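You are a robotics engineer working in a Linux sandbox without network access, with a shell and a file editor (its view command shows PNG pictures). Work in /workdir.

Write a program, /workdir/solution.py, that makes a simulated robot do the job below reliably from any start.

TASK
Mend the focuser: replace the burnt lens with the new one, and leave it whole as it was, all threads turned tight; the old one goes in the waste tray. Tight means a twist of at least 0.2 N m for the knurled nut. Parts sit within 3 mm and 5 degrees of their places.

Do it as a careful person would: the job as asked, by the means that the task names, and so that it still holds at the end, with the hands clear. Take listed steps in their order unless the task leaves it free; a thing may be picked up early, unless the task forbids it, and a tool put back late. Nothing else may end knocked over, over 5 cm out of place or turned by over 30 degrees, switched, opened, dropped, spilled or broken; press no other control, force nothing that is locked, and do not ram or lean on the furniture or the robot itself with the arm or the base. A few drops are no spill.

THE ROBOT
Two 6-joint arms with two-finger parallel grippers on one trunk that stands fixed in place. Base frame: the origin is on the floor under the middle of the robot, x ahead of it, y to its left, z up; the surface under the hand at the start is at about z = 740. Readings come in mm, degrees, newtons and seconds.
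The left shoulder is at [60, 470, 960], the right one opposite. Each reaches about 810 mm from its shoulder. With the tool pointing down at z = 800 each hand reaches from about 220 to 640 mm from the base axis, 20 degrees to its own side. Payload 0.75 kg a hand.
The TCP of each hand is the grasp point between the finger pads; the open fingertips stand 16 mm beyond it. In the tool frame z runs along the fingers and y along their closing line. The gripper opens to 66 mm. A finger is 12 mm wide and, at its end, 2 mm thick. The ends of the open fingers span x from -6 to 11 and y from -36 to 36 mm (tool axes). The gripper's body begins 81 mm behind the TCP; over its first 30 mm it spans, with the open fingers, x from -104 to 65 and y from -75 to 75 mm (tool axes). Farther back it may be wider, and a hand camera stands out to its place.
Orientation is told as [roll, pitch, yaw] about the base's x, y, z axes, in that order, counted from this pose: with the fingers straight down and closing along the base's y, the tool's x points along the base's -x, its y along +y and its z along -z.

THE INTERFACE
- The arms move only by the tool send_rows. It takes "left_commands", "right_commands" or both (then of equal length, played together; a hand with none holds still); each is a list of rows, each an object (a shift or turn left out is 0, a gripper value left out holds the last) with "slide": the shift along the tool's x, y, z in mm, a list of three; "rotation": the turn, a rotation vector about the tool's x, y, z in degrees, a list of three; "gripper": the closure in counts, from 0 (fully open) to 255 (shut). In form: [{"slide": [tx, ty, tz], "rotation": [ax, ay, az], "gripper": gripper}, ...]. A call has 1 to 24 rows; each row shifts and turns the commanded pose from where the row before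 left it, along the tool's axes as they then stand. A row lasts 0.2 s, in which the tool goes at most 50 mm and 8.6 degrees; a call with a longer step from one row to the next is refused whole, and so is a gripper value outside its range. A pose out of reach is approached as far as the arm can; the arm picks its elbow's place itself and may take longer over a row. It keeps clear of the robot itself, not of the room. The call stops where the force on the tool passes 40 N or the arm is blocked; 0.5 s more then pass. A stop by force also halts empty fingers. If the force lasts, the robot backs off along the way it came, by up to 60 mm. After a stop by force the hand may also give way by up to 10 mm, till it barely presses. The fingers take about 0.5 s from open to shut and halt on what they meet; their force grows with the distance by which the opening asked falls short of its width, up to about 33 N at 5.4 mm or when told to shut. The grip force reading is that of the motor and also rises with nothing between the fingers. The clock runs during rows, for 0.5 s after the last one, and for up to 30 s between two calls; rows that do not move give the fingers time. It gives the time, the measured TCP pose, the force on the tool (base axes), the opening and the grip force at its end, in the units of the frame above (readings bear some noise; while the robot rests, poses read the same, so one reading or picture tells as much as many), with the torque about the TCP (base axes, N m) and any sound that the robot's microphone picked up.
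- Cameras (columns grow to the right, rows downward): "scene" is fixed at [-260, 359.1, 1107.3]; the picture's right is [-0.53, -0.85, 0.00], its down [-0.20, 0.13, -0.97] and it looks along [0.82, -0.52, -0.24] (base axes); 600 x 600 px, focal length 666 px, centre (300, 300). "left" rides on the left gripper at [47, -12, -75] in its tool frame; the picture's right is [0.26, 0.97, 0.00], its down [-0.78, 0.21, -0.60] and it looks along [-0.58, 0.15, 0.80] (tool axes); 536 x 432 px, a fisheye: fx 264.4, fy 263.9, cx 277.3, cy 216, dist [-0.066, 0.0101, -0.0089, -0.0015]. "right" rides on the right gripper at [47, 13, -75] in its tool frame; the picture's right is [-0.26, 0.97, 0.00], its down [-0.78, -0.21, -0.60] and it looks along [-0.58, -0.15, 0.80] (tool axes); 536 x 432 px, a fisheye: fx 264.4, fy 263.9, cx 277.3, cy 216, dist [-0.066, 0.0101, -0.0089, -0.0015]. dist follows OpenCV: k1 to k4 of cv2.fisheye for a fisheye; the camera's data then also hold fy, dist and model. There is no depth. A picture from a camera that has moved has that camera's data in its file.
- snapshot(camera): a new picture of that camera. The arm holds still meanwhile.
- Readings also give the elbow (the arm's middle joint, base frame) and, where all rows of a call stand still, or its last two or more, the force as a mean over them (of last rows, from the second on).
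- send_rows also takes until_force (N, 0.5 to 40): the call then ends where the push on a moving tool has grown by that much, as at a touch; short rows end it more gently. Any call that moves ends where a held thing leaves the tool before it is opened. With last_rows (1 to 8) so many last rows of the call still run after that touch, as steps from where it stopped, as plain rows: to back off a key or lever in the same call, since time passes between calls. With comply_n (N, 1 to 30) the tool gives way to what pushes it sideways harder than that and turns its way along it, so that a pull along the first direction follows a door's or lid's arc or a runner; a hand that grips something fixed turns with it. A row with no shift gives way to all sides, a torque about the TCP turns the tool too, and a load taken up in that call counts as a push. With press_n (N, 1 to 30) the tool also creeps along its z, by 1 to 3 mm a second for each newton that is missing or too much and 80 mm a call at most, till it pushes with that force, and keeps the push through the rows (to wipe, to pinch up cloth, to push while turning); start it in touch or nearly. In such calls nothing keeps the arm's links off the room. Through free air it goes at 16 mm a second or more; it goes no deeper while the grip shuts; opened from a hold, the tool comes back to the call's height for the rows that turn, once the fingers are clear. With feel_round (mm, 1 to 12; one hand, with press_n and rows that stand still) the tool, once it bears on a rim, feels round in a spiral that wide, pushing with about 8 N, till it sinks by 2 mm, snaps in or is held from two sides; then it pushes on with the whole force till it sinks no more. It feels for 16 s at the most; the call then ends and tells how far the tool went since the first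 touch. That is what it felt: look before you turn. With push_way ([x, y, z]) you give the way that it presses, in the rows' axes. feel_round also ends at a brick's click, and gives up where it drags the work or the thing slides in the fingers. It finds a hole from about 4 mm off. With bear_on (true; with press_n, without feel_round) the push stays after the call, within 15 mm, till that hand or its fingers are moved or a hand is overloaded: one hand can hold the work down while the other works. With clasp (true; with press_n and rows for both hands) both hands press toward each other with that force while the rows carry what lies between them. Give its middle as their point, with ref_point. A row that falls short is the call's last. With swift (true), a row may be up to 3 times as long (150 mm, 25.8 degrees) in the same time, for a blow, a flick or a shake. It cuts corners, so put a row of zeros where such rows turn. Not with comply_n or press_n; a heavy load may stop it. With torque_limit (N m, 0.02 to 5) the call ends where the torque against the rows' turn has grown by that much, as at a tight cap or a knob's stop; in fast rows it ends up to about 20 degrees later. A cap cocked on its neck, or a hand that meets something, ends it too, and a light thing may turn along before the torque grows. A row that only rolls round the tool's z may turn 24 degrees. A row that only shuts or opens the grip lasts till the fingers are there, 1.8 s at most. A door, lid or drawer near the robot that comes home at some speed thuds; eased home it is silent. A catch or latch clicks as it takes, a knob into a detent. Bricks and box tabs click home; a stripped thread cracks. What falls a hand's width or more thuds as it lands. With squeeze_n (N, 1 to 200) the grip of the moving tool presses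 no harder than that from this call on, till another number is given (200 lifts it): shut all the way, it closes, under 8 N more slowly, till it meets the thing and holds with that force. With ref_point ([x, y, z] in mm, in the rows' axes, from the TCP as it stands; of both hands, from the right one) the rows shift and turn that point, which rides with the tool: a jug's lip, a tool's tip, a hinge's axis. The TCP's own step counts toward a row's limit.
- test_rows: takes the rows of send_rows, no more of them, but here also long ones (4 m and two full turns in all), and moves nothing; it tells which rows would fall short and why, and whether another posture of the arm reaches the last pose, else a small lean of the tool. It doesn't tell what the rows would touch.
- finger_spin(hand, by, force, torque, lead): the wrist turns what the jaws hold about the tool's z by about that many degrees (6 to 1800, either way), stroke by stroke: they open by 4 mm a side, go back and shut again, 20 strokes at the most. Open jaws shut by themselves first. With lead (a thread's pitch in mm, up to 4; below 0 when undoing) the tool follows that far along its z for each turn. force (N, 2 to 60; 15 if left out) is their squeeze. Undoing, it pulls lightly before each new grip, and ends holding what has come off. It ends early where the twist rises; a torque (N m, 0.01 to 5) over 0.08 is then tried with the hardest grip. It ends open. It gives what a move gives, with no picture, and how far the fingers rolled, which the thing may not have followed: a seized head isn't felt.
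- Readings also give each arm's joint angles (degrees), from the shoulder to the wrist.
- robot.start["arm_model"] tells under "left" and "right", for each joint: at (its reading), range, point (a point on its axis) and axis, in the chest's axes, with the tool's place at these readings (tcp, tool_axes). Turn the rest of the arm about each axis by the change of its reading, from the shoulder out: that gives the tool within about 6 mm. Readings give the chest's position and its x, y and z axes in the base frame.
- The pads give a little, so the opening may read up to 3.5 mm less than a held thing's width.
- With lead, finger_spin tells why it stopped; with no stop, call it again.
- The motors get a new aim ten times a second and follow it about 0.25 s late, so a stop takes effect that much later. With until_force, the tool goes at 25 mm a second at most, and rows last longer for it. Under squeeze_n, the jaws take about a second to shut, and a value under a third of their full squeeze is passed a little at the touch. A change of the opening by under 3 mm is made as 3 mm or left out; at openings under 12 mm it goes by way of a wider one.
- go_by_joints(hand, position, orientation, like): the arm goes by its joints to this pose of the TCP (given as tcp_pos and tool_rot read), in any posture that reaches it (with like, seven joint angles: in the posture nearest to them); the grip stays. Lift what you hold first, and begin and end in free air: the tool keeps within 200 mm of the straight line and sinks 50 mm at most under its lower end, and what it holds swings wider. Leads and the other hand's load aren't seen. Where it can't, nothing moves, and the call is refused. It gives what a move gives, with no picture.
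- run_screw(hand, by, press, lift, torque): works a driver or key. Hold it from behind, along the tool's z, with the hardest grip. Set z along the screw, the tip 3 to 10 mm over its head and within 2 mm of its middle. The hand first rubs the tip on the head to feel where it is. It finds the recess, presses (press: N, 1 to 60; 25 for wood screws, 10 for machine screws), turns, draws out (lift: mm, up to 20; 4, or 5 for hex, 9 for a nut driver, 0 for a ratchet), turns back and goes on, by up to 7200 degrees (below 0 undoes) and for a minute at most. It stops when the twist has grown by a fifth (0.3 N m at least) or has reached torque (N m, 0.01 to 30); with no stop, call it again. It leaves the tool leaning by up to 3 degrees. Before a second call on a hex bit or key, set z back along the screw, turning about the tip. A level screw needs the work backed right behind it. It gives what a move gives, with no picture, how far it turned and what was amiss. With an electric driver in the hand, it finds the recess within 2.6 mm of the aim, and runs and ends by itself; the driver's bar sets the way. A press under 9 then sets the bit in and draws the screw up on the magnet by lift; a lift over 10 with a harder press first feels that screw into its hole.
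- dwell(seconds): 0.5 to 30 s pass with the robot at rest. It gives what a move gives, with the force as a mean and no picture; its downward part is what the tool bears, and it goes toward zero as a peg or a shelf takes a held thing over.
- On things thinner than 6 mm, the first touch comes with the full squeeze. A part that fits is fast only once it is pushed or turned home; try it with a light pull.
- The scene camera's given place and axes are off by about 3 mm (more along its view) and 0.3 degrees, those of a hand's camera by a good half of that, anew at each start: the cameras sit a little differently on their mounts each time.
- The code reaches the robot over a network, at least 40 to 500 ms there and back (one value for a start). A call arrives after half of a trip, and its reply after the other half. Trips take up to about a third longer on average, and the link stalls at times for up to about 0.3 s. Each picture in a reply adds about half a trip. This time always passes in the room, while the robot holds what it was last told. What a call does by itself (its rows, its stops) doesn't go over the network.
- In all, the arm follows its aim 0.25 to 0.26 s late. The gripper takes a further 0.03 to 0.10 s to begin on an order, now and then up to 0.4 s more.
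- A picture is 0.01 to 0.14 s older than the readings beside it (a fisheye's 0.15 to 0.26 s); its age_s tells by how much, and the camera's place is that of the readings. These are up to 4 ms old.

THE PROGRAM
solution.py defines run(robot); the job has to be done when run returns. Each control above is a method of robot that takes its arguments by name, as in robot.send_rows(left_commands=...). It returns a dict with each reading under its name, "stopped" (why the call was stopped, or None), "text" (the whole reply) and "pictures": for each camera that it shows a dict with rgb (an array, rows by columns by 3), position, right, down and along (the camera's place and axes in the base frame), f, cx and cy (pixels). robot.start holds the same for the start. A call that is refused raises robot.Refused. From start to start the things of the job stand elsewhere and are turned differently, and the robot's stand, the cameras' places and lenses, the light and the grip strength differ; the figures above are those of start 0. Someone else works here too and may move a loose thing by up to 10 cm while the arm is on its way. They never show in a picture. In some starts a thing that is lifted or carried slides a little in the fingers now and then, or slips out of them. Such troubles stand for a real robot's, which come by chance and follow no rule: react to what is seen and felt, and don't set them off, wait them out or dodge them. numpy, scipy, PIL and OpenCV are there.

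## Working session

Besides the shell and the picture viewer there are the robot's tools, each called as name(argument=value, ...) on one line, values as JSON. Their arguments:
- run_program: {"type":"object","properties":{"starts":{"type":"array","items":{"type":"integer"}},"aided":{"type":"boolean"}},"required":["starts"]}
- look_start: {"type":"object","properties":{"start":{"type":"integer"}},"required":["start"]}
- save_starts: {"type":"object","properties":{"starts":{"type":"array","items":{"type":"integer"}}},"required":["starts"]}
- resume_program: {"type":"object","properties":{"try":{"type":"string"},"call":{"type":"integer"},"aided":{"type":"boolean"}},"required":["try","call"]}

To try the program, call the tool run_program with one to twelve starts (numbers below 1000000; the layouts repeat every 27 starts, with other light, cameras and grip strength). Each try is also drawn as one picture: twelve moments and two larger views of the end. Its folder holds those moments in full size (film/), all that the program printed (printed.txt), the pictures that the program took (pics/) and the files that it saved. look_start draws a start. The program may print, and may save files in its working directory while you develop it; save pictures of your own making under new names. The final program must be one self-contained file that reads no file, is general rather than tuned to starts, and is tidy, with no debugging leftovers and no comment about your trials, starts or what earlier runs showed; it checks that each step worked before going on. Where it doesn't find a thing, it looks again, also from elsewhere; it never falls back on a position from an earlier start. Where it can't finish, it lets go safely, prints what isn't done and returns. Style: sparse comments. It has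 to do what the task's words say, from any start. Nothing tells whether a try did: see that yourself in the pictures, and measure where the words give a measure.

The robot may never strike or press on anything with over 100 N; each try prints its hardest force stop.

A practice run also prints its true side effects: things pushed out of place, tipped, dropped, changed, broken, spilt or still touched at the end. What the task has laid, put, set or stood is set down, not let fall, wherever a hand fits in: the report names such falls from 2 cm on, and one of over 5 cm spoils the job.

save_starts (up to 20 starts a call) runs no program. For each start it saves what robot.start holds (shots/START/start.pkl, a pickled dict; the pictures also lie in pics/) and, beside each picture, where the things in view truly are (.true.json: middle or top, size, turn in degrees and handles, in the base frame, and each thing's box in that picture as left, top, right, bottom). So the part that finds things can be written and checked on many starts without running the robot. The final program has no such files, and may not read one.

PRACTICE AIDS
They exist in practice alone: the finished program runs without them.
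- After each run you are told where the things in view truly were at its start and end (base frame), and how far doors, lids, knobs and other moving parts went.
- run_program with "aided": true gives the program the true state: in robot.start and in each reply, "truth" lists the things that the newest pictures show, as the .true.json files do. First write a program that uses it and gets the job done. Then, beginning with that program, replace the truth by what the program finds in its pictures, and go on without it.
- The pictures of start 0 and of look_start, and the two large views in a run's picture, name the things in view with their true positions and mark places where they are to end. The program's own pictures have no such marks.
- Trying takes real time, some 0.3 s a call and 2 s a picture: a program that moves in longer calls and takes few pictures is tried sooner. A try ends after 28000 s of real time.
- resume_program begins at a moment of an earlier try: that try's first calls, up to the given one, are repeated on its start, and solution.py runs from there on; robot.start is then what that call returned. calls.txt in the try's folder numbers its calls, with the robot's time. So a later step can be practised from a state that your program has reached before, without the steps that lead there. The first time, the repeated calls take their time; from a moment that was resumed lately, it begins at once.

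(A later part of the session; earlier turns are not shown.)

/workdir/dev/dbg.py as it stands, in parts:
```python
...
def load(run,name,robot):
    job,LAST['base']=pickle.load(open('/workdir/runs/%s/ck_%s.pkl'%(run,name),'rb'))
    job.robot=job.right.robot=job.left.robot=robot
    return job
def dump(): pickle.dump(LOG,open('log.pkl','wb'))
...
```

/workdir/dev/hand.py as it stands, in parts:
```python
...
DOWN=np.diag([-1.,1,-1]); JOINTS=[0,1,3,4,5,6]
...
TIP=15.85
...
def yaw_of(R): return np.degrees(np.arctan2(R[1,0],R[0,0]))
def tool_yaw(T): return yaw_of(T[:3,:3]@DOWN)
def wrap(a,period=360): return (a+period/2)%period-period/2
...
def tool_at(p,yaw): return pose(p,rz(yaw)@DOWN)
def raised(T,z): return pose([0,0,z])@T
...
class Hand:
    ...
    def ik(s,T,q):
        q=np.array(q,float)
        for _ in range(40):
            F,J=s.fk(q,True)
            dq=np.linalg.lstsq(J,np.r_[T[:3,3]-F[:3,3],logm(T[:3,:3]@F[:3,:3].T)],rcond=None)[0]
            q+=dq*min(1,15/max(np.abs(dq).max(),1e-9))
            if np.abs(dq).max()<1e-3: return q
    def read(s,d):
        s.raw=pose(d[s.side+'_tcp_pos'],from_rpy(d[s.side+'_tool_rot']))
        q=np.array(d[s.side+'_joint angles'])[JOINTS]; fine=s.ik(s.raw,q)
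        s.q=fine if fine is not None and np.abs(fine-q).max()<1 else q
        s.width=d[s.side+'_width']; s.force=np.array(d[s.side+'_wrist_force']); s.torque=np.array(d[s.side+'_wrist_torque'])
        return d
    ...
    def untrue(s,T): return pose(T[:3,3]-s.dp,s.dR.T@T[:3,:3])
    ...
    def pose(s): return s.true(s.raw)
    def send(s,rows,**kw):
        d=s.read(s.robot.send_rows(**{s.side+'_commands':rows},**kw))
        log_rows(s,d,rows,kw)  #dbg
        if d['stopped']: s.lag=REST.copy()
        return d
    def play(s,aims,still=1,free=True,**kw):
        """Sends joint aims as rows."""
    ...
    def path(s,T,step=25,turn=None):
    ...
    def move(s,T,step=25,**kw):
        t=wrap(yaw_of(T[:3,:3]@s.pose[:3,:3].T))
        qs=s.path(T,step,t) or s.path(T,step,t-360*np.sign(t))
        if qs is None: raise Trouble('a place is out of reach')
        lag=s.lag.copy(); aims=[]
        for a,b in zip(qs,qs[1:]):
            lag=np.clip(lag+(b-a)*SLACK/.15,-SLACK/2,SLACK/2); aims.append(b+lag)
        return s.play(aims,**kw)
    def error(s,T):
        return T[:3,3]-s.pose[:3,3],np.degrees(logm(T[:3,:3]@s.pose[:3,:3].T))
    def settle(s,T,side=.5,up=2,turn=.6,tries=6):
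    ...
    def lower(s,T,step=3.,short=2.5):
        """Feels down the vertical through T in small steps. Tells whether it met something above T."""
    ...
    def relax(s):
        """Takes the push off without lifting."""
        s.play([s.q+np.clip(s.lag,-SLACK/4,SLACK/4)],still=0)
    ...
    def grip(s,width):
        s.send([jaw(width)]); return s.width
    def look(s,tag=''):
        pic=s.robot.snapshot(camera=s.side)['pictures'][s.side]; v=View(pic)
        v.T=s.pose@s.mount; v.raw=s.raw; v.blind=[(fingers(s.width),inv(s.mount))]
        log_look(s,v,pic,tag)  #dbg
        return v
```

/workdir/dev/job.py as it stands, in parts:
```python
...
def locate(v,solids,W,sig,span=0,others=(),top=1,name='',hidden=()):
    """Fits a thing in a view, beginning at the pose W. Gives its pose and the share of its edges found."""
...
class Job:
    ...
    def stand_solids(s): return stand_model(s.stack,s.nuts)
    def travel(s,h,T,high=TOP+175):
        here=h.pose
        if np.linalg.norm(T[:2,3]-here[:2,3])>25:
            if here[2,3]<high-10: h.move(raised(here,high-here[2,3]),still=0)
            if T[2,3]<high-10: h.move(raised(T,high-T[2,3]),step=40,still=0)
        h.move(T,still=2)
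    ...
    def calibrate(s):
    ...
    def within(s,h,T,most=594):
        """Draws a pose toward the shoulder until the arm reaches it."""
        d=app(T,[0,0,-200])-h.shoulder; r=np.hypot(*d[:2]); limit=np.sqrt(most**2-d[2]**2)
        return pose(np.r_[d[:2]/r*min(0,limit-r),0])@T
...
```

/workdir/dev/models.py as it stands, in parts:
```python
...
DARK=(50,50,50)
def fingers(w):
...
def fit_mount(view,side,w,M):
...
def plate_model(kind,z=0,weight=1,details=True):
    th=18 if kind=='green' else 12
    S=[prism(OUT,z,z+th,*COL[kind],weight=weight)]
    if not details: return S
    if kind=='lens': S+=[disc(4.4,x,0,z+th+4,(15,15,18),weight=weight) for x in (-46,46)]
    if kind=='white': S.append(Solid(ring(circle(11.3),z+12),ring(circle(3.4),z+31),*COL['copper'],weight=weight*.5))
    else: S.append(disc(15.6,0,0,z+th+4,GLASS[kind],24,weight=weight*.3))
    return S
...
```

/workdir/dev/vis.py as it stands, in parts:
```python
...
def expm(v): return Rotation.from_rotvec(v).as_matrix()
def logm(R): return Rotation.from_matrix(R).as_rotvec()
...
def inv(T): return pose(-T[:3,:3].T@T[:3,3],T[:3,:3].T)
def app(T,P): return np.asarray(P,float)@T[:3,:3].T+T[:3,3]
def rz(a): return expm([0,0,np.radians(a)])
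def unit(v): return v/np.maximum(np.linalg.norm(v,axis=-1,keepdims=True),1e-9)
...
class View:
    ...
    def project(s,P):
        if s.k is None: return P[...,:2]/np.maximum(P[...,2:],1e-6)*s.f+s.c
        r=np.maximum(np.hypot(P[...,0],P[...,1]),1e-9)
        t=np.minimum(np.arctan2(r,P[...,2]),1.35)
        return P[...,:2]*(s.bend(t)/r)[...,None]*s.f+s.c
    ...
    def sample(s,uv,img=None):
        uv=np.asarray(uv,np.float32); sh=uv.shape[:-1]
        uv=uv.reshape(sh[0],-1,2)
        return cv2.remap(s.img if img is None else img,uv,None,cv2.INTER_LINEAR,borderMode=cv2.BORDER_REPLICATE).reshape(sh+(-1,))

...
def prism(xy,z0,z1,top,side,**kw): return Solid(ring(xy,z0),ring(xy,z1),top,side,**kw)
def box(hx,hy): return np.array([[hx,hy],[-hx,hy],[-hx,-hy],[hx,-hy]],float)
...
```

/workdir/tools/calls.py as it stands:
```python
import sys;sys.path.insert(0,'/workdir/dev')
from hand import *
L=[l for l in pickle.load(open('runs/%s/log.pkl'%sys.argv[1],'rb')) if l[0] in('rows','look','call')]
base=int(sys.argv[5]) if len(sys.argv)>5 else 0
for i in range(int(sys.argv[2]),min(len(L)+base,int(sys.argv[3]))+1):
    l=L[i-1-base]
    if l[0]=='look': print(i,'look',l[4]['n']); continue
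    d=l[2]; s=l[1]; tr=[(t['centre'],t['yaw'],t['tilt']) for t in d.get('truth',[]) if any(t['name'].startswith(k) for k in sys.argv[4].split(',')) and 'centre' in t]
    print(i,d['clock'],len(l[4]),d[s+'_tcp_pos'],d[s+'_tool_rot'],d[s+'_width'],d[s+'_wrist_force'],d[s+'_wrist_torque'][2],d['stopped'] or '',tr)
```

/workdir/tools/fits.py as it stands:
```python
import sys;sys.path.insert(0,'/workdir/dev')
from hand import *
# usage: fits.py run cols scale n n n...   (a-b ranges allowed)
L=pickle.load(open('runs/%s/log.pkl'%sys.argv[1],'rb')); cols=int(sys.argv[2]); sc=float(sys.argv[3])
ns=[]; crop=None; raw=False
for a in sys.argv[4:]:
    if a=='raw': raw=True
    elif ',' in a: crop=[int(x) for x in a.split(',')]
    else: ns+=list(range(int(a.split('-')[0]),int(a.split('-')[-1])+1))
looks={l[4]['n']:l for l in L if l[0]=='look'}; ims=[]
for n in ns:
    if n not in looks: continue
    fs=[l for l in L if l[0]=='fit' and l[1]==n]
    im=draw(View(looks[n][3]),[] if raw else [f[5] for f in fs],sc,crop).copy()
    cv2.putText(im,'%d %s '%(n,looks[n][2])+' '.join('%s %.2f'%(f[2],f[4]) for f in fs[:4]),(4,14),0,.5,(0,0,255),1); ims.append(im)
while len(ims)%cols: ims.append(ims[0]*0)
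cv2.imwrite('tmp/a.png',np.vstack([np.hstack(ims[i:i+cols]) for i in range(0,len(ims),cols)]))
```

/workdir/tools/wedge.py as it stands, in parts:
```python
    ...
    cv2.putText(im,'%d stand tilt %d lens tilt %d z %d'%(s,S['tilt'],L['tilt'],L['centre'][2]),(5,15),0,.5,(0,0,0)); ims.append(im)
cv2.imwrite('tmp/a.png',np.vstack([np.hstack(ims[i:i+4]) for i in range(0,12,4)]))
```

View /workdir/runs/016_start15/film.png

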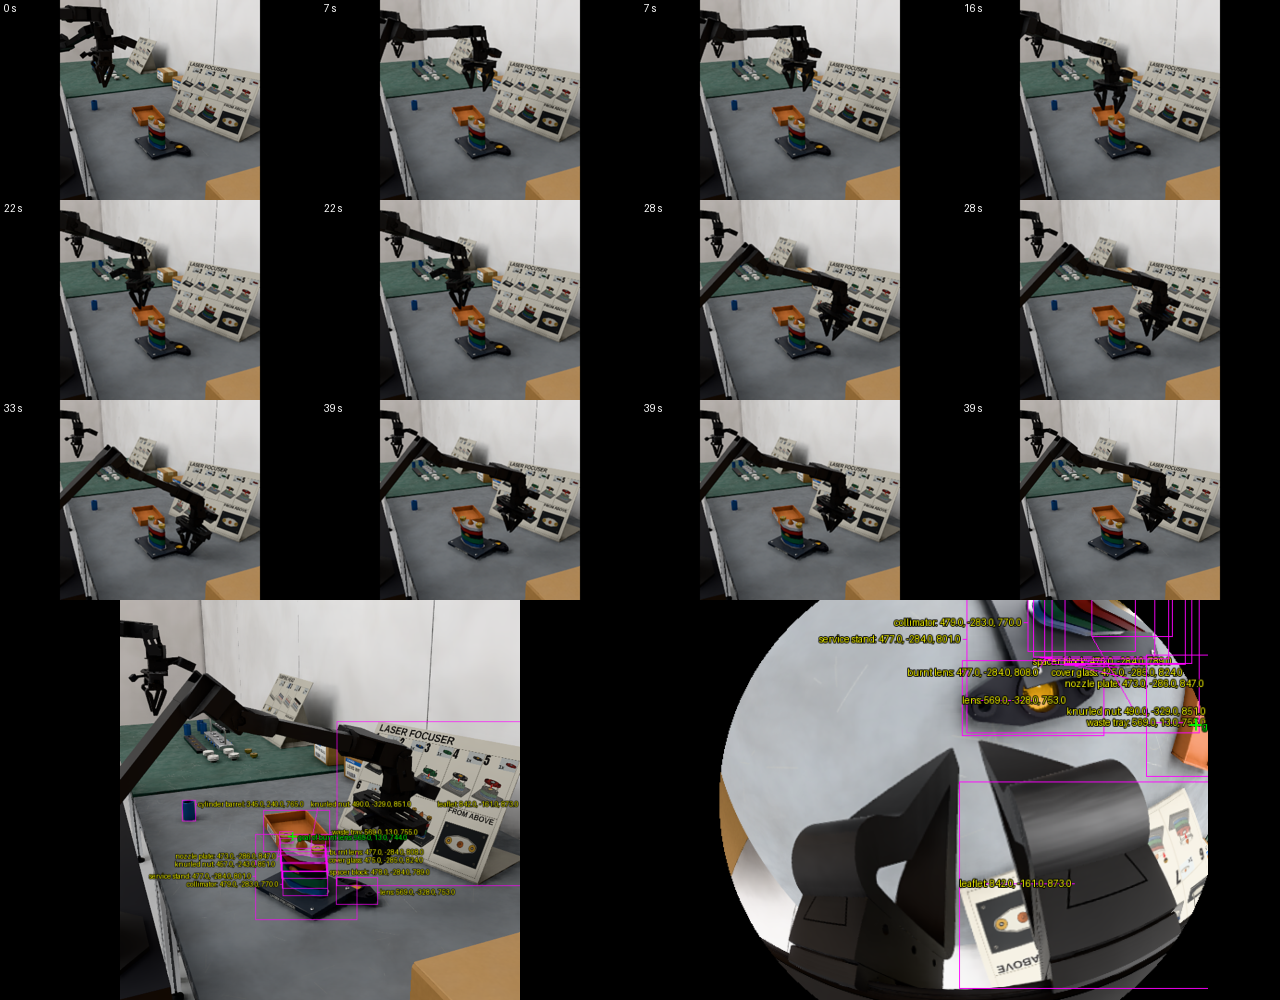

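```bash
cd /workdir; cp solution.py tmp/wedge1.py; cat > solution.py <<'E'
import sys;sys.path.insert(0,'/workdir/dev')
from job import *
def run(robot):
    j=Job(robot); h=j.left; out=[]
    h.move(tool_at([230,130,1010],-25))
    for yaw in (-25,65):
        h.move(tool_at([230,130,1010],yaw))
        for w in (66,30,0):
            h.grip(w); h.send([{},{}]); out.append((h.raw,w,robot.snapshot(camera='scene')['pictures']['scene']))
    h.move(pose([300,130,1080],expm([0,np.radians(-80),0])@DOWN))
    h.move(pose([330,150,1100],rz(-100)@expm([0,np.radians(-90),0])@DOWN))
    pickle.dump(out,open('g.pkl','wb'))
E
sed -i '/h.move(pose(\[3/d' solution.py
```

```text
(no output)
```

run_program(starts=[0], aided=true)

```text
start 0: the program ran to its end; ended at 26 s after 21 calls; force stops 0; side effects: none; picture: runs/017_start0/film.png
truly, at the start (base frame, mm): service stand middle [530.0, -252.0, 805.0], turned -89.0 degrees; collimator middle [528.0, -254.0, 774.0], turned -89.0 degrees; spacer block middle [529.0, -253.0, 793.0], turned -89.0 degrees; lens middle [492.0, -330.0, 752.0], turned -43.0 degrees; cover glass middle [531.0, -250.0, 828.0], turned -89.0 degrees; nozzle plate middle [532.0, -248.0, 852.0], turned -89.0 degrees; knurled nut middle [531.0, -202.0, 851.0], turned -89.0 degrees; knurled nut middle [533.0, -293.0, 859.0], turned -89.0 degrees; burnt lens middle [530.0, -251.0, 812.0], turned -89.0 degrees; waste tray top [397.0, 6.0, 744.0], turned 107.0 degrees; waste tray middle [397.0, 6.0, 755.0], turned 107.0 degrees; cylinder barrel middle [245.0, 290.0, 765.0], turned -81.0 degrees
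truly, at the end (base frame, mm): service stand middle [530.0, -252.0, 805.0], turned -89.0 degrees; collimator middle [528.0, -254.0, 774.0], turned -89.0 degrees; spacer block middle [529.0, -253.0, 793.0], turned -89.0 degrees; lens middle [492.0, -330.0, 752.0], turned -43.0 degrees; cover glass middle [531.0, -250.0, 828.0], turned -89.0 degrees; nozzle plate middle [532.0, -248.0, 852.0], turned -89.0 degrees; knurled nut middle [531.0, -202.0, 851.0], turned -89.0 degrees; knurled nut middle [533.0, -293.0, 859.0], turned -89.0 degrees; burnt lens middle [530.0, -251.0, 812.0], turned -89.0 degrees; waste tray top [397.0, 6.0, 744.0], turned 107.0 degrees; cylinder barrel middle [245.0, 290.0, 765.0], turned -81.0 degrees; waste tray middle [397.0, 6.0, 755.0], turned 107.0 degrees
```

```bash
cd /workdir; cat > tools/grip.py <<'E'
import sys;sys.path.insert(0,'/workdir/dev')
from hand import *
ims=[]
for i,(T,w,pic) in enumerate(pickle.load(open('runs/017_start0/g.pkl','rb'))):
    v=View(pic); a,z=np.meshgrid(np.arange(-130,130,.5),np.arange(-200,30,.5))
    P=np.stack([a*0,a,z] if i<3 else [a,a*0,z],-1); im=v.sample(v.project(app(inv(v.T)@T,P)),v.rgb)[:,:,::-1]
    im=(255*(im/255.)**.5).astype(np.uint8).copy()
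    for k in range(-120,130,20): cv2.putText(im,str(k),(int((k+130)*2)-8,455),0,.35,(0,0,255)); im[::4,int((k+130)*2)]=(0,0,255)
    for k in range(-200,30,20): cv2.putText(im,str(k),(0,int((k+200)*2)),0,.35,(0,0,255)); im[int((k+200)*2),::4]=(0,0,255)
    ims.append(im); print((inv(T)@v.T)[:3,3])
cv2.imwrite('tmp/a.png',np.vstack([np.hstack(ims[:3]),np.hstack(ims[3:])]))
E
python3 tools/grip.py
```

```text
[541.76  -3.24 -99.59]
[541.93  -2.88 -99.29]
[542.24  -1.92 -98.97]
[  2.99 538.12 -99.95]
[  3.86 538.04 -97.72]
[  3.8  537.85 -97.19]
```

View /workdir/tmp/a.png

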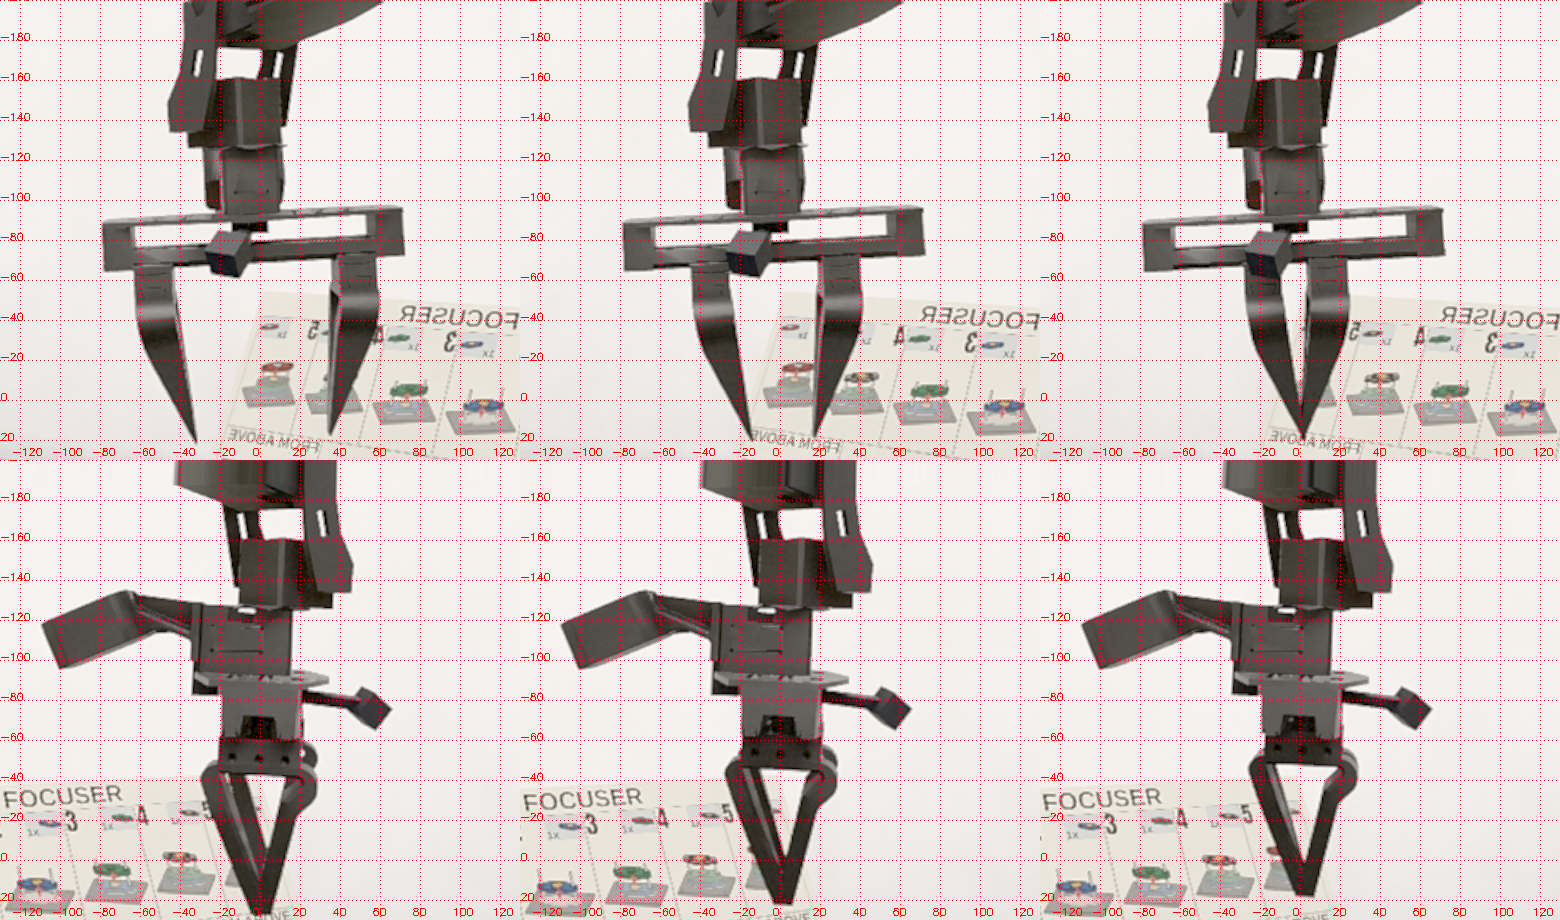

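```bash
cd /workdir; cat >> dev/models.py <<'E'

def hull_points(side,w):
    P=[(x,sg*(w/2+y),z) for z,xs,ys in ((15.8,(-2,8),(0,3)),(0,(-8,11),(1,9)),(-20,(-15,16),(3,18)),(-40,(-27,0,28),(5,25)),(-68,(-20,20),(7,27))) for x in xs for y in ys for sg in (-1,1)]
    P+=[(x,y,-68) for x in (-19,0,19) for y in np.linspace(-76,76,11)]
    P+=[(x,y*(1 if side=='right' else -1),z) for x,z in ((35,-76),(52,-64),(66,-74)) for y in (2,23)]
    P+=[(x,y,z) for x,z in ((-35,-82),(-65,-108),(-97,-96),(-106,-116)) for y in (-23,0,23)]
    return np.array(P,float)
def block(T,hx,hy,r,top): return inv(T),np.array([hx,hy]),r,top
def clearance(P,blocks):
    least=np.inf
    for C,half,r,top in blocks:
        Q=app(C,P); d=np.abs(Q[:,:2])-half
        side=np.linalg.norm(np.maximum(d,0),axis=1)+np.minimum(d.max(1),0)-r
        least=min(least,np.maximum(side,Q[:,2]-top).min())
    return least
def stack_blocks(W): return [block(W,46,0,13,114),block(W,18,0,25,104),block(W,0,0,11,119)]
E
cat > tmp/common.py <<'E'
from job import *
import itertools
def tr(name): return [t for t in LAST['d']['truth'] if t['name']==name and 'centre' in t]
def rel():
    S,L=tr('service stand'),tr('lens')
    if not S or not L: return S and S[0]['centre'],L and L[0]['centre']
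    S,L=S[0],L[0]; W=pose(S['centre'],rz(S['yaw']))
    return 'S',S['centre'],S['yaw'],S['tilt'],'L',app(inv(W),L['centre'])[:2].round(),L['centre'][2],wrap(L['yaw']-S['yaw'],180),L['tilt']
def begin(robot):
    j=Job(robot); h=j.right
    T={t['name']:t for t in robot.start['truth']}
    c=T['service stand']['centre']; j.stand=pose([c[0],c[1],740],rz(T['service stand']['yaw']))
    j.left.move(tool_at([300,350,1030],0))
    j.calibrate()
    off=(app(j.stand,[0,0,57])-c)*[1,1,0]
    L=(tr('lens') or [T['lens']])[0]; u=rz(L['yaw'])[:,0]; u=u*np.sign(u@(np.array(L['centre'])-c))
    return j,h,pose(np.array(L['centre'])+off-[0,0,8],rz(np.degrees(np.arctan2(u[1],u[0]))))
def boss_grip(j,h,W,swing=0):
    S=plate_model('lens'); hid=[([prism(box(87,62),0,18,DARK,DARK)],j.stand)]
    def grasp(W,t,a,b):
        return pose(app(W,[46,0,12]),rz(yaw_of(W)+90+t)@DOWN@expm(np.radians([a,0,0]))@expm(np.radians([0,b,0])))@pose([-3,0,-TIP])
    def cost(o):
        G=grasp(W,*o); c=app(W,[-14,0,0])
        room=min(clearance(app(pose(c)@pose(R=rz(a))@pose(-c)@G,hull_points('right',32)),stack_blocks(j.stand)) for a in (-swing,0,swing))
        far=np.linalg.norm((j.within(h,raised(G,50),580)-raised(G,50))[:3,3])
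        out=G[:3,1]*np.sign(G[:3,1]@W[:3,0])
        return abs(wrap(o[0],180))*.3+abs(o[1])*.8+abs(o[2])*.5+max(0,12-room)*3+far*3+(50 if out[2]>.01 else 0)+(100 if abs(wrap(tool_yaw(G)-30))>140 else 0),room
    o=min(itertools.product([a+b for a in (0,180) for b in (-40,-20,0,20,40)],(-16,-8,0,8,16),(-30,-20,-10,0,10,20,30)),key=cost); print('grasp',o,cost(o))
    G=grasp(W,*o); h.grip(32); j.travel(h,raised(G,45)); W,sc=locate(h.look(),S,W,[8,8,3,.1,.1,.1],15,name='lens',hidden=hid)
    h.move(raised(grasp(W,*o),14),step=8,still=2); W,sc=locate(h.look(),S,W,[4,4,3,.1,.1,.1],8,name='lens',hidden=hid)
    G=grasp(W,*o); h.settle(raised(G,10),side=1,up=4,turn=1)
    print('met',h.lower(raised(G,-14)),h.error(G)[0],'grip',h.grip(0),*rel())
    return W
E
cat > solution.py <<'E'
import sys;sys.path[:0]=['/workdir/dev','/workdir/tmp']
from common import *
def run(robot):
  try:
    j,h,W=begin(robot); W=boss_grip(j,h,W,15); h.look()
    P=h.pose; trim=h.lag.copy(); u=unit(W[:3,0]*[1,1,0]); c=app(W,[-14,0,0])
    rl=app(inv(j.stand),W[:3,3]); d=unit(unit(j.stand[:3,:3]@(np.sign(rl)*[1,1,0]))+u); print(u,d)
    gone=0
    for k in range(12):
        a=32*(-1)**k*np.sign(np.cross(u,d)[2])
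        T=pose(c+d*(gone+16))@pose(R=rz(a))@pose(-c)@P
        r=h.play([h.ik(h.untrue(T),h.q)+trim],still=1,free=False)
        D=h.pose@inv(P); gone=max(gone,(app(D,c)-c)@d)
        print(k,round(gone),round(yaw_of(D)),h.force,h.width,*rel())
        if h.width<5 or r['stopped'] or gone>70: break
    h.look(); h.relax(); h.grip(36); h.move(raised(h.pose,70),still=2); h.look()
  finally: dump()
E
```

```text
(no output)
```

run_program(starts=[0,15,17,21], aided=true)

```text
start 0: the program ran to its end; ended at 49 s after 28 calls; force stops 0; side effects: none; picture: runs/018_start0/film.png
truly, at the start (base frame, mm): service stand middle [530.0, -252.0, 805.0], turned -89.0 degrees; collimator middle [528.0, -254.0, 774.0], turned -89.0 degrees; spacer block middle [529.0, -253.0, 793.0], turned -89.0 degrees; lens middle [492.0, -330.0, 752.0], turned -43.0 degrees; cover glass middle [531.0, -250.0, 828.0], turned -89.0 degrees; nozzle plate middle [532.0, -248.0, 852.0], turned -89.0 degrees; knurled nut middle [531.0, -202.0, 851.0], turned -89.0 degrees; knurled nut middle [533.0, -293.0, 859.0], turned -89.0 degrees; burnt lens middle [530.0, -251.0, 812.0], turned -89.0 degrees; waste tray top [397.0, 6.0, 744.0], turned 107.0 degrees; waste tray middle [397.0, 6.0, 755.0], turned 107.0 degrees; cylinder barrel middle [245.0, 290.0, 765.0], turned -81.0 degrees
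truly, at the end (base frame, mm): service stand middle [532.0, -249.0, 805.0], turned -88.0 degrees; collimator middle [531.0, -252.0, 774.0], turned -88.0 degrees; spacer block middle [532.0, -250.0, 793.0], turned -88.0 degrees; lens middle [496.0, -328.0, 752.0], turned -41.0 degrees; cover glass middle [533.0, -247.0, 828.0], turned -88.0 degrees; nozzle plate middle [534.0, -245.0, 852.0], turned -88.0 degrees; knurled nut middle [533.0, -199.0, 851.0], turned -88.0 degrees; knurled nut middle [536.0, -291.0, 859.0], turned -88.0 degrees; burnt lens middle [532.0, -248.0, 812.0], turned -88.0 degrees; waste tray top [397.0, 6.0, 744.0], turned 107.0 degrees; cylinder barrel middle [245.0, 290.0, 765.0], turned -81.0 degrees; waste tray middle [397.0, 6.0, 755.0], turned 107.0 degrees
calibrated [-1.81 -0.22  5.16  0.11  0.13] [   0.    527.13 -256.24  748.99] [-4.73  2.5 ] -90.36102223005906 11.5
grasp (0, 0, -10) (np.float64(7.149531778953762), np.float64(11.283489407015413))
met True [-1.38 -1.38 -1.49] grip 17.2 S [532.0, -250.0, 805.0] -88.0 5 L [ 77. -40.] 751.0 46.0 8
[ 0.72 -0.7  -0.  ] [ 0.01 -1.    0.06]
   ! 23 ['stopped in row 4 (right hand): the held thing left the tool; the commanded pose is now the measured one']
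0 12 -26 [ 1.   0.2 -0.4] 0.0 S [532.0, -249.0, 805.0] -88.0 5 L [ 78. -39.] 752.0 47.0 10

start 15: the program ran to its end; ended at 42 s after 28 calls; force stops 1, the hardest at 47 N; side effects: none; picture: runs/018_start15/film.png
truly, at the start (base frame, mm): service stand middle [496.0, -287.0, 797.0], turned -86.0 degrees; collimator middle [497.0, -287.0, 766.0], turned -86.0 degrees; spacer block middle [496.0, -287.0, 785.0], turned -86.0 degrees; lens middle [566.0, -350.0, 751.0], turned -75.0 degrees; cover glass middle [496.0, -287.0, 820.0], turned -86.0 degrees; nozzle plate middle [496.0, -287.0, 844.0], turned -86.0 degrees; knurled nut middle [492.0, -241.0, 847.0], turned -86.0 degrees; knurled nut middle [499.0, -333.0, 847.0], turned -86.0 degrees; burnt lens middle [496.0, -287.0, 804.0], turned -86.0 degrees; waste tray top [569.0, 13.0, 744.0], turned -95.0 degrees; cylinder barrel middle [345.0, 240.0, 765.0], turned -81.0 degrees; waste tray middle [569.0, 13.0, 755.0], turned -95.0 degrees
truly, at the end (base frame, mm): service stand middle [470.0, -285.0, 803.0], turned -65.0 degrees; collimator middle [472.0, -284.0, 772.0], turned -65.0 degrees; spacer block middle [471.0, -285.0, 791.0], turned -65.0 degrees; lens middle [565.0, -321.0, 748.0], turned -67.0 degrees; cover glass middle [467.0, -285.0, 826.0], turned -65.0 degrees; nozzle plate middle [465.0, -286.0, 849.0], turned -65.0 degrees; knurled nut middle [445.0, -244.0, 852.0], turned -65.0 degrees; knurled nut middle [485.0, -328.0, 854.0], turned -65.0 degrees; burnt lens middle [469.0, -285.0, 810.0], turned -65.0 degrees; waste tray top [569.0, 13.0, 744.0], turned -95.0 degrees; cylinder barrel middle [345.0, 240.0, 765.0], turned -81.0 degrees; leaflet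 middle [842.0, -161.0, 873.0], turned -71.0 degrees; waste tray middle [569.0, 13.0, 755.0], turned -95.0 degrees
calibrated [-2.63  0.5  -0.31 -0.1   0.12] [   0.    494.05 -286.78  740.49] [-0.1   0.02] -85.65402319552139 11.0
calibrated [-2.53  0.48 -0.25 -0.1   0.12] [  -0.5   494.12 -286.4   740.  ] [-0.  0.] -85.59205548871762 11.0
grasp (0, 0, 0) (np.float64(0.0), np.float64(24.6952052313366))
   ! 21 ['stopped in row 1 (right hand): the force on the tool passed its limit at 47 N (the readings are from after the stop); the commanded pose is now the measured one']
met True [ 1.02 -2.02 -6.18] grip 0.0 S [480.0, -291.0, 799.0] -71.0 2 L [71. 69.] 752.0 3.0 7
[ 0.25 -0.97  0.  ] [ 0.53 -0.85  0.  ]
0 14 32 [-7.3 -0.2  1.7] 0.0 S [471.0, -291.0, 803.0] -67.0 6 L [72. 73.] 749.0 -1.0 2

start 17: the program crashed; ended at 36 s after 24 calls; force stops 1, the hardest at 40 N; side effects: none; picture: runs/018_start17/film.png
truly, at the start (base frame, mm): service stand middle [517.0, -183.0, 797.0], turned -23.0 degrees; collimator middle [517.0, -183.0, 766.0], turned -23.0 degrees; spacer block middle [517.0, -183.0, 785.0], turned -23.0 degrees; lens middle [607.0, -190.0, 750.0], turned -68.0 degrees; cover glass middle [516.0, -183.0, 820.0], turned -23.0 degrees; nozzle plate middle [516.0, -183.0, 844.0], turned -23.0 degrees; knurled nut middle [474.0, -165.0, 847.0], turned -23.0 degrees; knurled nut middle [559.0, -201.0, 847.0], turned -23.0 degrees; burnt lens middle [516.0, -183.0, 804.0], turned -23.0 degrees; waste tray top [510.0, 180.0, 744.0], turned -90.0 degrees; cylinder barrel middle [245.0, 240.0, 765.0], turned -81.0 degrees; waste tray middle [510.0, 180.0, 755.0], turned -90.0 degrees
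truly, at the end (base frame, mm): service stand middle [521.0, -183.0, 799.0], turned -17.0 degrees; collimator middle [521.0, -182.0, 768.0], turned -17.0 degrees; spacer block middle [521.0, -183.0, 787.0], turned -17.0 degrees; lens middle [616.0, -175.0, 751.0], turned -65.0 degrees; cover glass middle [520.0, -184.0, 822.0], turned -17.0 degrees; nozzle plate middle [520.0, -185.0, 846.0], turned -17.0 degrees; knurled nut middle [476.0, -172.0, 849.0], turned -17.0 degrees; burnt lens middle [521.0, -184.0, 806.0], turned -17.0 degrees; waste tray top [510.0, 180.0, 744.0], turned -90.0 degrees; leaflet middle [831.0, -129.0, 873.0], turned -84.0 degrees; cylinder barrel middle [245.0, 240.0, 765.0], turned -81.0 degrees; waste tray middle [510.0, 180.0, 755.0], turned -90.0 degrees
calibrated [-2.47  0.43  2.8   0.06  0.06] [  -0.    514.16 -180.4   741.38] [0.44 0.45] -23.624272971694296 22.2
calibrated [-2.91  0.02  2.38  0.05  0.06] [  -1.47  515.73 -182.06  740.  ] [0. 0.] -24.032286583446474 22.8
grasp (140, 16, 0) (np.float64(34.234339298003235), np.float64(8.85522023399892))
   ! 22 ['stopped in row 2 (right hand): the force on the tool passed its limit at 40 N (the readings are from after the stop); the commanded pose is now the measured one']
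   ! 23 ['stopped in row 1 (right hand): the held thing left the tool; the commanded pose is now the measured one']
met True [-0.49 -2.85  3.74] grip 0.0 S [521.0, -183.0, 799.0] -17.0 2 L [89. 35.] 751.0 -48.0 6
[ 0.35 -0.94  0.  ] [ 0.91 -0.41 -0.  ]
Traceback (most recent call last):
  File "solution.py", line 12, in run
    r=h.play([h.ik(h.untrue(T),h.q)+trim],still=1,free=False)
              ~~~~~~~~~~~~~~~~~~~~~^~~~~
TypeError: unsupported operand type(s) for +: 'NoneType' and 'float'

start 21: the program ran to its end; ended at 48 s after 31 calls; force stops 0; side effects: none; picture: runs/018_start21/film.png
truly, at the start (base frame, mm): service stand middle [535.0, -231.0, 800.0], turned -74.0 degrees; collimator middle [533.0, -231.0, 769.0], turned -74.0 degrees; spacer block middle [534.0, -231.0, 788.0], turned -74.0 degrees; lens middle [495.0, -298.0, 754.0], turned -104.0 degrees; cover glass middle [536.0, -230.0, 823.0], turned -74.0 degrees; nozzle plate middle [538.0, -230.0, 846.0], turned -74.0 degrees; knurled nut middle [525.0, -186.0, 850.0], turned -74.0 degrees; knurled nut middle [551.0, -274.0, 850.0], turned -74.0 degrees; burnt lens middle [535.0, -230.0, 807.0], turned -74.0 degrees; waste tray top [505.0, -17.0, 744.0], turned 167.0 degrees; waste tray middle [505.0, -17.0, 755.0], turned 167.0 degrees; cylinder barrel middle [295.0, 240.0, 765.0], turned -81.0 degrees; leaflet middle [770.0, -58.0, 873.0], turned -93.0 degrees
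truly, at the end (base frame, mm): service stand middle [551.0, -234.0, 800.0], turned -93.0 degrees; collimator middle [549.0, -234.0, 770.0], turned -93.0 degrees; spacer block middle [550.0, -234.0, 789.0], turned -93.0 degrees; lens middle [491.0, -287.0, 755.0], turned -121.0 degrees; cover glass middle [553.0, -234.0, 823.0], turned -93.0 degrees; nozzle plate middle [554.0, -234.0, 847.0], turned -93.0 degrees; knurled nut middle [557.0, -188.0, 850.0], turned -93.0 degrees; knurled nut middle [552.0, -280.0, 850.0], turned -93.0 degrees; burnt lens middle [552.0, -234.0, 807.0], turned -93.0 degrees; waste tray top [505.0, -17.0, 744.0], turned 167.0 degrees; cylinder barrel middle [295.0, 240.0, 765.0], turned -81.0 degrees; waste tray middle [505.0, -17.0, 755.0], turned 167.0 degrees; leaflet middle [770.0, -58.0, 873.0], turned -93.0 degrees
calibrated [-1.24  0.38  0.7   0.02  0.04] [  -0.    531.51 -231.59  742.96] [-0.87  3.15] -74.19339051641532 3.8
grasp (0, 0, -10) (np.float64(5.0), np.float64(14.788684793078232))
met True [-2.51  0.09 -0.62] grip 21.3 S [537.0, -230.0, 801.0] -75.0 4 L [ 54. -57.] 753.0 -28.0 6
[-0.24 -0.97  0.  ] [-0.37 -0.93  0.02]
0 4 -31 [12.1  9.9 -0.1] 16.5 S [535.0, -242.0, 802.0] -91.0 4 L [ 52. -55.] 750.0 -28.0 3
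1 17 33 [-10.3   0.6   7.4] 15.4 S [530.0, -236.0, 802.0] -65.0 3 L [ 53. -56.] 750.0 -29.0 3
   ! 26 ['stopped in row 8 (right hand): the held thing left the tool; the commanded pose is now the measured one']
2 25 -21 [-3.2 -0.9  1.8] 0.0 S [539.0, -245.0, 800.0] -92.0 4 L [ 55. -57.] 754.0 -28.0 7
```

```bash
cd /workdir; python3 tools/calls.py 018_start15 13 24 lens,serv | cut -c1-220; python3 tools/calls.py 018_start17 13 24 lens,serv| cut -c1-220; for s in 15 17 0; do python3 tools/fits.py 018_start$s 3 1.6 120,0,440,230 4-6; cp tmp/a.png tmp/b$s.png; done; python3 - <<'E'
import cv2,numpy as np
cv2.imwrite('/workdir/tmp/a.png',np.vstack([cv2.imread('/workdir/tmp/b%d.png'%s) for s in (15,17,0)]))
E
```

```text
13 look 4
14 30.1 7 [581.5, -395.6, 783.2] [2.3, -0.7, 15.1] 32.0 [-8.1, -1.1, 0.7] 0.02  [([496.0, -287.0, 797.0], -86.0, 0), ([566.0, -350.0, 751.0], -75.0, 6)]
15 look 5
16 31.3 2 [585.4, -395.5, 783.1] [2.1, -1.7, 14.9] 32.0 [-4.0, -0.6, 1.1] 0.03  [([496.0, -287.0, 797.0], -86.0, 0), ([566.0, -350.0, 751.0], -75.0, 6)]
17 32.2 2 [584.4, -394.7, 781.2] [2.4, -1.5, 14.5] 32.0 [-1.7, 0.1, 0.8] -0.04  [([496.0, -287.0, 797.0], -86.0, 0), ([566.0, -350.0, 751.0], -75.0, 6)]
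18 33.2 2 [582.6, -394.8, 779.5] [2.5, -1.2, 14.5] 32.0 [2.6, 1.1, 2.2] -0.01  [([496.0, -287.0, 797.0], -86.0, 0), ([566.0, -350.0, 751.0], -75.0, 6)]
19 34.2 2 [581.4, -395.4, 775.7] [2.4, -0.7, 14.6] 32.0 [-4.6, 0.3, 2.2] -0.04  [([496.0, -287.0, 797.0], -86.0, 0), ([566.0, -350.0, 751.0], -75.0, 6)]
20 35.2 2 [581.6, -392.9, 776.5] [2.5, -0.7, 15.3] 32.2 [-8.0, -0.8, 8.9] 0.09  [([490.0, -286.0, 800.0], -82.0, 3), ([566.0, -345.0, 753.0], -74.0, 8)]
21 36.7 1 [583.5, -388.0, 780.2] [2.6, -1.5, 15.0] 0.0 [-2.3, 0.0, 9.0] 0.0 stopped in row 1 (right hand): the force on the tool passed its limit at 47 N (the readings are from after the stop); the commanded pose is now 
22 look 6
23 38.5 5 [615.4, -383.4, 780.2] [1.7, -2.9, 46.8] 0.0 [-7.3, -0.2, 1.7] -0.02  [([471.0, -291.0, 803.0], -67.0, 6), ([566.0, -329.0, 749.0], -68.0, 2)]
24 look 7
13 look 4
14 26.8 6 [621.3, -234.8, 788.9] [-19.3, -1.3, 158.4] 32.0 [3.0, 0.9, 1.9] 0.03  [([517.0, -183.0, 797.0], -23.0, 0), ([607.0, -190.0, 750.0], -68.0, 5)]
15 look 5
16 28.0 2 [620.7, -236.5, 784.8] [-18.9, -1.3, 158.2] 32.0 [1.1, 0.4, 1.5] 0.04  [([517.0, -183.0, 797.0], -23.0, 0), ([607.0, -190.0, 750.0], -68.0, 5)]
17 29.0 2 [622.4, -237.4, 782.3] [-18.8, -0.8, 157.8] 32.0 [1.2, 0.5, 1.0] 0.01  [([517.0, -183.0, 797.0], -23.0, 0), ([607.0, -190.0, 750.0], -68.0, 5)]
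18 30.0 2 [621.8, -237.0, 781.9] [-18.7, -0.8, 157.9] 32.0 [3.5, 0.2, 1.3] 0.05  [([517.0, -183.0, 797.0], -23.0, 0), ([607.0, -190.0, 750.0], -68.0, 5)]
19 31.0 2 [621.7, -236.2, 778.3] [-18.9, -0.8, 158.4] 32.0 [-1.0, 0.1, 2.5] 0.05  [([517.0, -183.0, 797.0], -23.0, 0), ([607.0, -190.0, 750.0], -68.0, 5)]
20 31.9 2 [620.2, -236.5, 772.0] [-18.6, -1.2, 158.4] 32.0 [-10.1, -3.3, 0.7] 0.01  [([517.0, -183.0, 797.0], -23.0, 0), ([607.0, -190.0, 750.0], -68.0, 5)]
21 33.0 2 [622.3, -235.7, 770.3] [-18.9, -0.9, 158.2] 32.0 [-5.5, -1.1, 1.1] 0.01  [([517.0, -182.0, 798.0], -22.0, 1), ([609.0, -187.0, 751.0], -67.0, 6)]
22 34.1 2 [622.3, -233.7, 769.4] [-18.2, -0.2, 160.0] 32.0 [-4.1, -0.2, -0.1] 0.01 stopped in row 2 (right hand): the force on the tool passed its limit at 40 N (the readings are from after the stop); the commanded pose 
23 35.4 1 [625.5, -232.7, 778.5] [-19.6, 0.1, 158.5] 0.0 [-2.3, -1.3, 0.8] 0.02 stopped in row 1 (right hand): the held thing left the tool; the commanded pose is now the measured one [([521.0, -183.0, 799.0], -17.0, 2),
24 look 6
```

View /workdir/tmp/a.png

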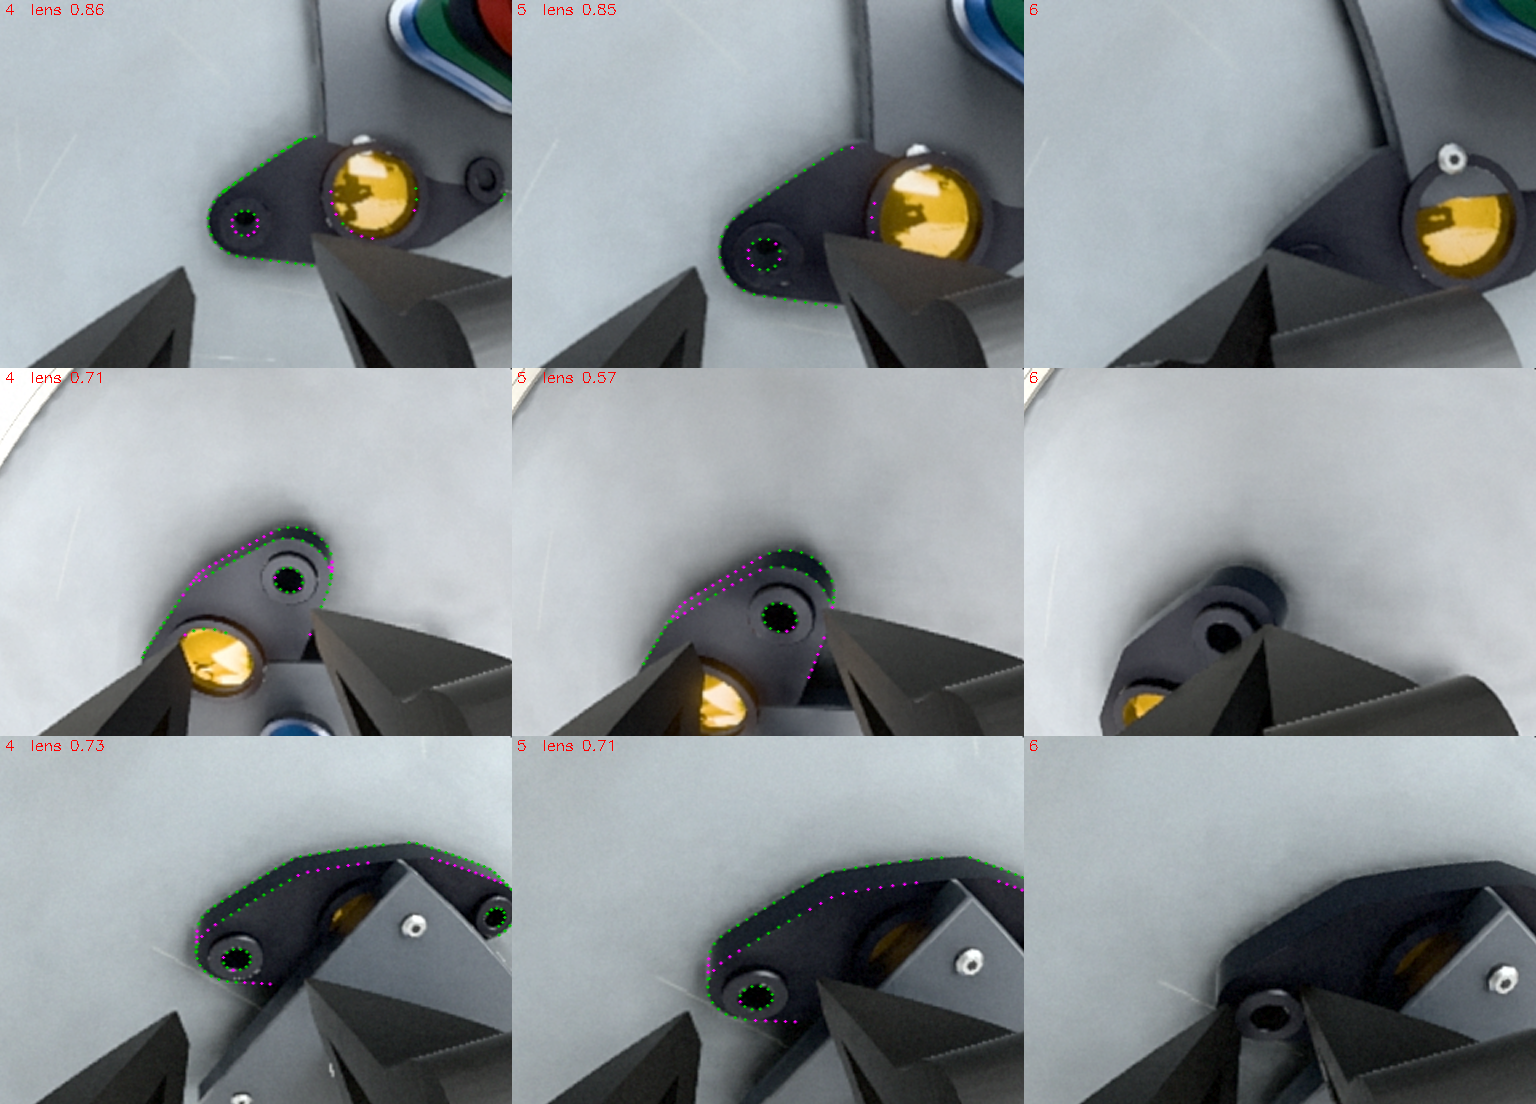

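```bash
cd /workdir; cat >> tmp/common.py <<'E'
def align(j,h):
    v=h.look(); h.mount,q=fit_mount(v,h.side,h.width,h.mount); v.T=h.pose@h.mount; v.blind=[(fingers(h.width),inv(h.mount))]
    W,sc=locate(v,j.stand_solids(),j.stand,[30,30,30,.1,.1,.1],40,name='stand',top=3)
    P=j.stand@inv(W)@h.pose; h.dR=P[:3,:3]@h.raw[:3,:3].T; h.dp=P[:3,3]-h.raw[:3,3]; print('align',round(sc,2),h.dp,np.degrees(logm(h.dR)))
def left_hold(j):
    h=j.left; sg=np.sign(j.stand[:3,0]@(j.stand[:3,3]-h.shoulder)); F=j.stand@pose(R=rz(90-90*sg))
    for lean in (0,20,35,50,60):
        G=F@pose([-6,0,91],DOWN@expm([0,np.radians(lean),0])@rz(180))@pose([-3,0,-TIP+3])
        if np.allclose(j.within(h,G,585),G): break
    print('lean',lean,G[:3,2],G[:3,0])
    A=raised(G,45)@pose([0,0,-40]); h.move(raised(A,60)); h.move(A,still=2); align(j,h)
    h.move(raised(G,25)@pose([0,0,-10]),step=10,still=2); align(j,h); h.move(G,step=8); h.settle(G,1,2,1); print('left',h.grip(0),*rel())
def soft_grip(h):
    for w in np.arange(h.width-4,12,-4): 
        if h.grip(w)>w+2: break
    return h.grip(0)
E
sed -i "s/print('met',h.lower(raised(G,-14)),h.error(G)\[0\],'grip',h.grip(0),\*rel())/m=h.lower(raised(G,-14),2,1.8); h.relax(); print('met',m,h.error(G)[0],'grip',soft_grip(h),*rel())/" tmp/common.py
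cat > solution.py <<'E'
import sys;sys.path[:0]=['/workdir/dev','/workdir/tmp']
from common import *
def run(robot):
  try:
    j,h,W=begin(robot); h.move(tool_at([420,-420,960],20)); left_hold(j); g=j.left
    W=boss_grip(j,h,W,0); h.look()
    P=h.pose; Q=g.pose; trim=h.lag.copy(); u=unit(W[:3,0]*[1,1,0])
    for d,up in ((10,0),(20,0),(30,0),(40,0),(50,0),(60,0),(60,10),(60,20),(60,30),(70,30),(90,30)):
        g.play([g.ik(g.untrue(pose(-u*min(d,60)*.25+[0,0,up])@Q),g.q)],still=0,free=False)
        r=h.play([h.ik(h.untrue(pose(u*d)@P),h.q)+trim],still=1,free=False); g.read(r)
        print(d,up,h.pose[:3,3]-P[:3,3],h.force,g.force,h.width,*rel())
        if h.width<5 or r['stopped']: break
    h.look(); h.relax(); h.grip(36); h.move(raised(h.pose,70),still=2); g.relax(); g.grip(66); h.look()
  finally: dump()
E
```

```text
(no output)
```

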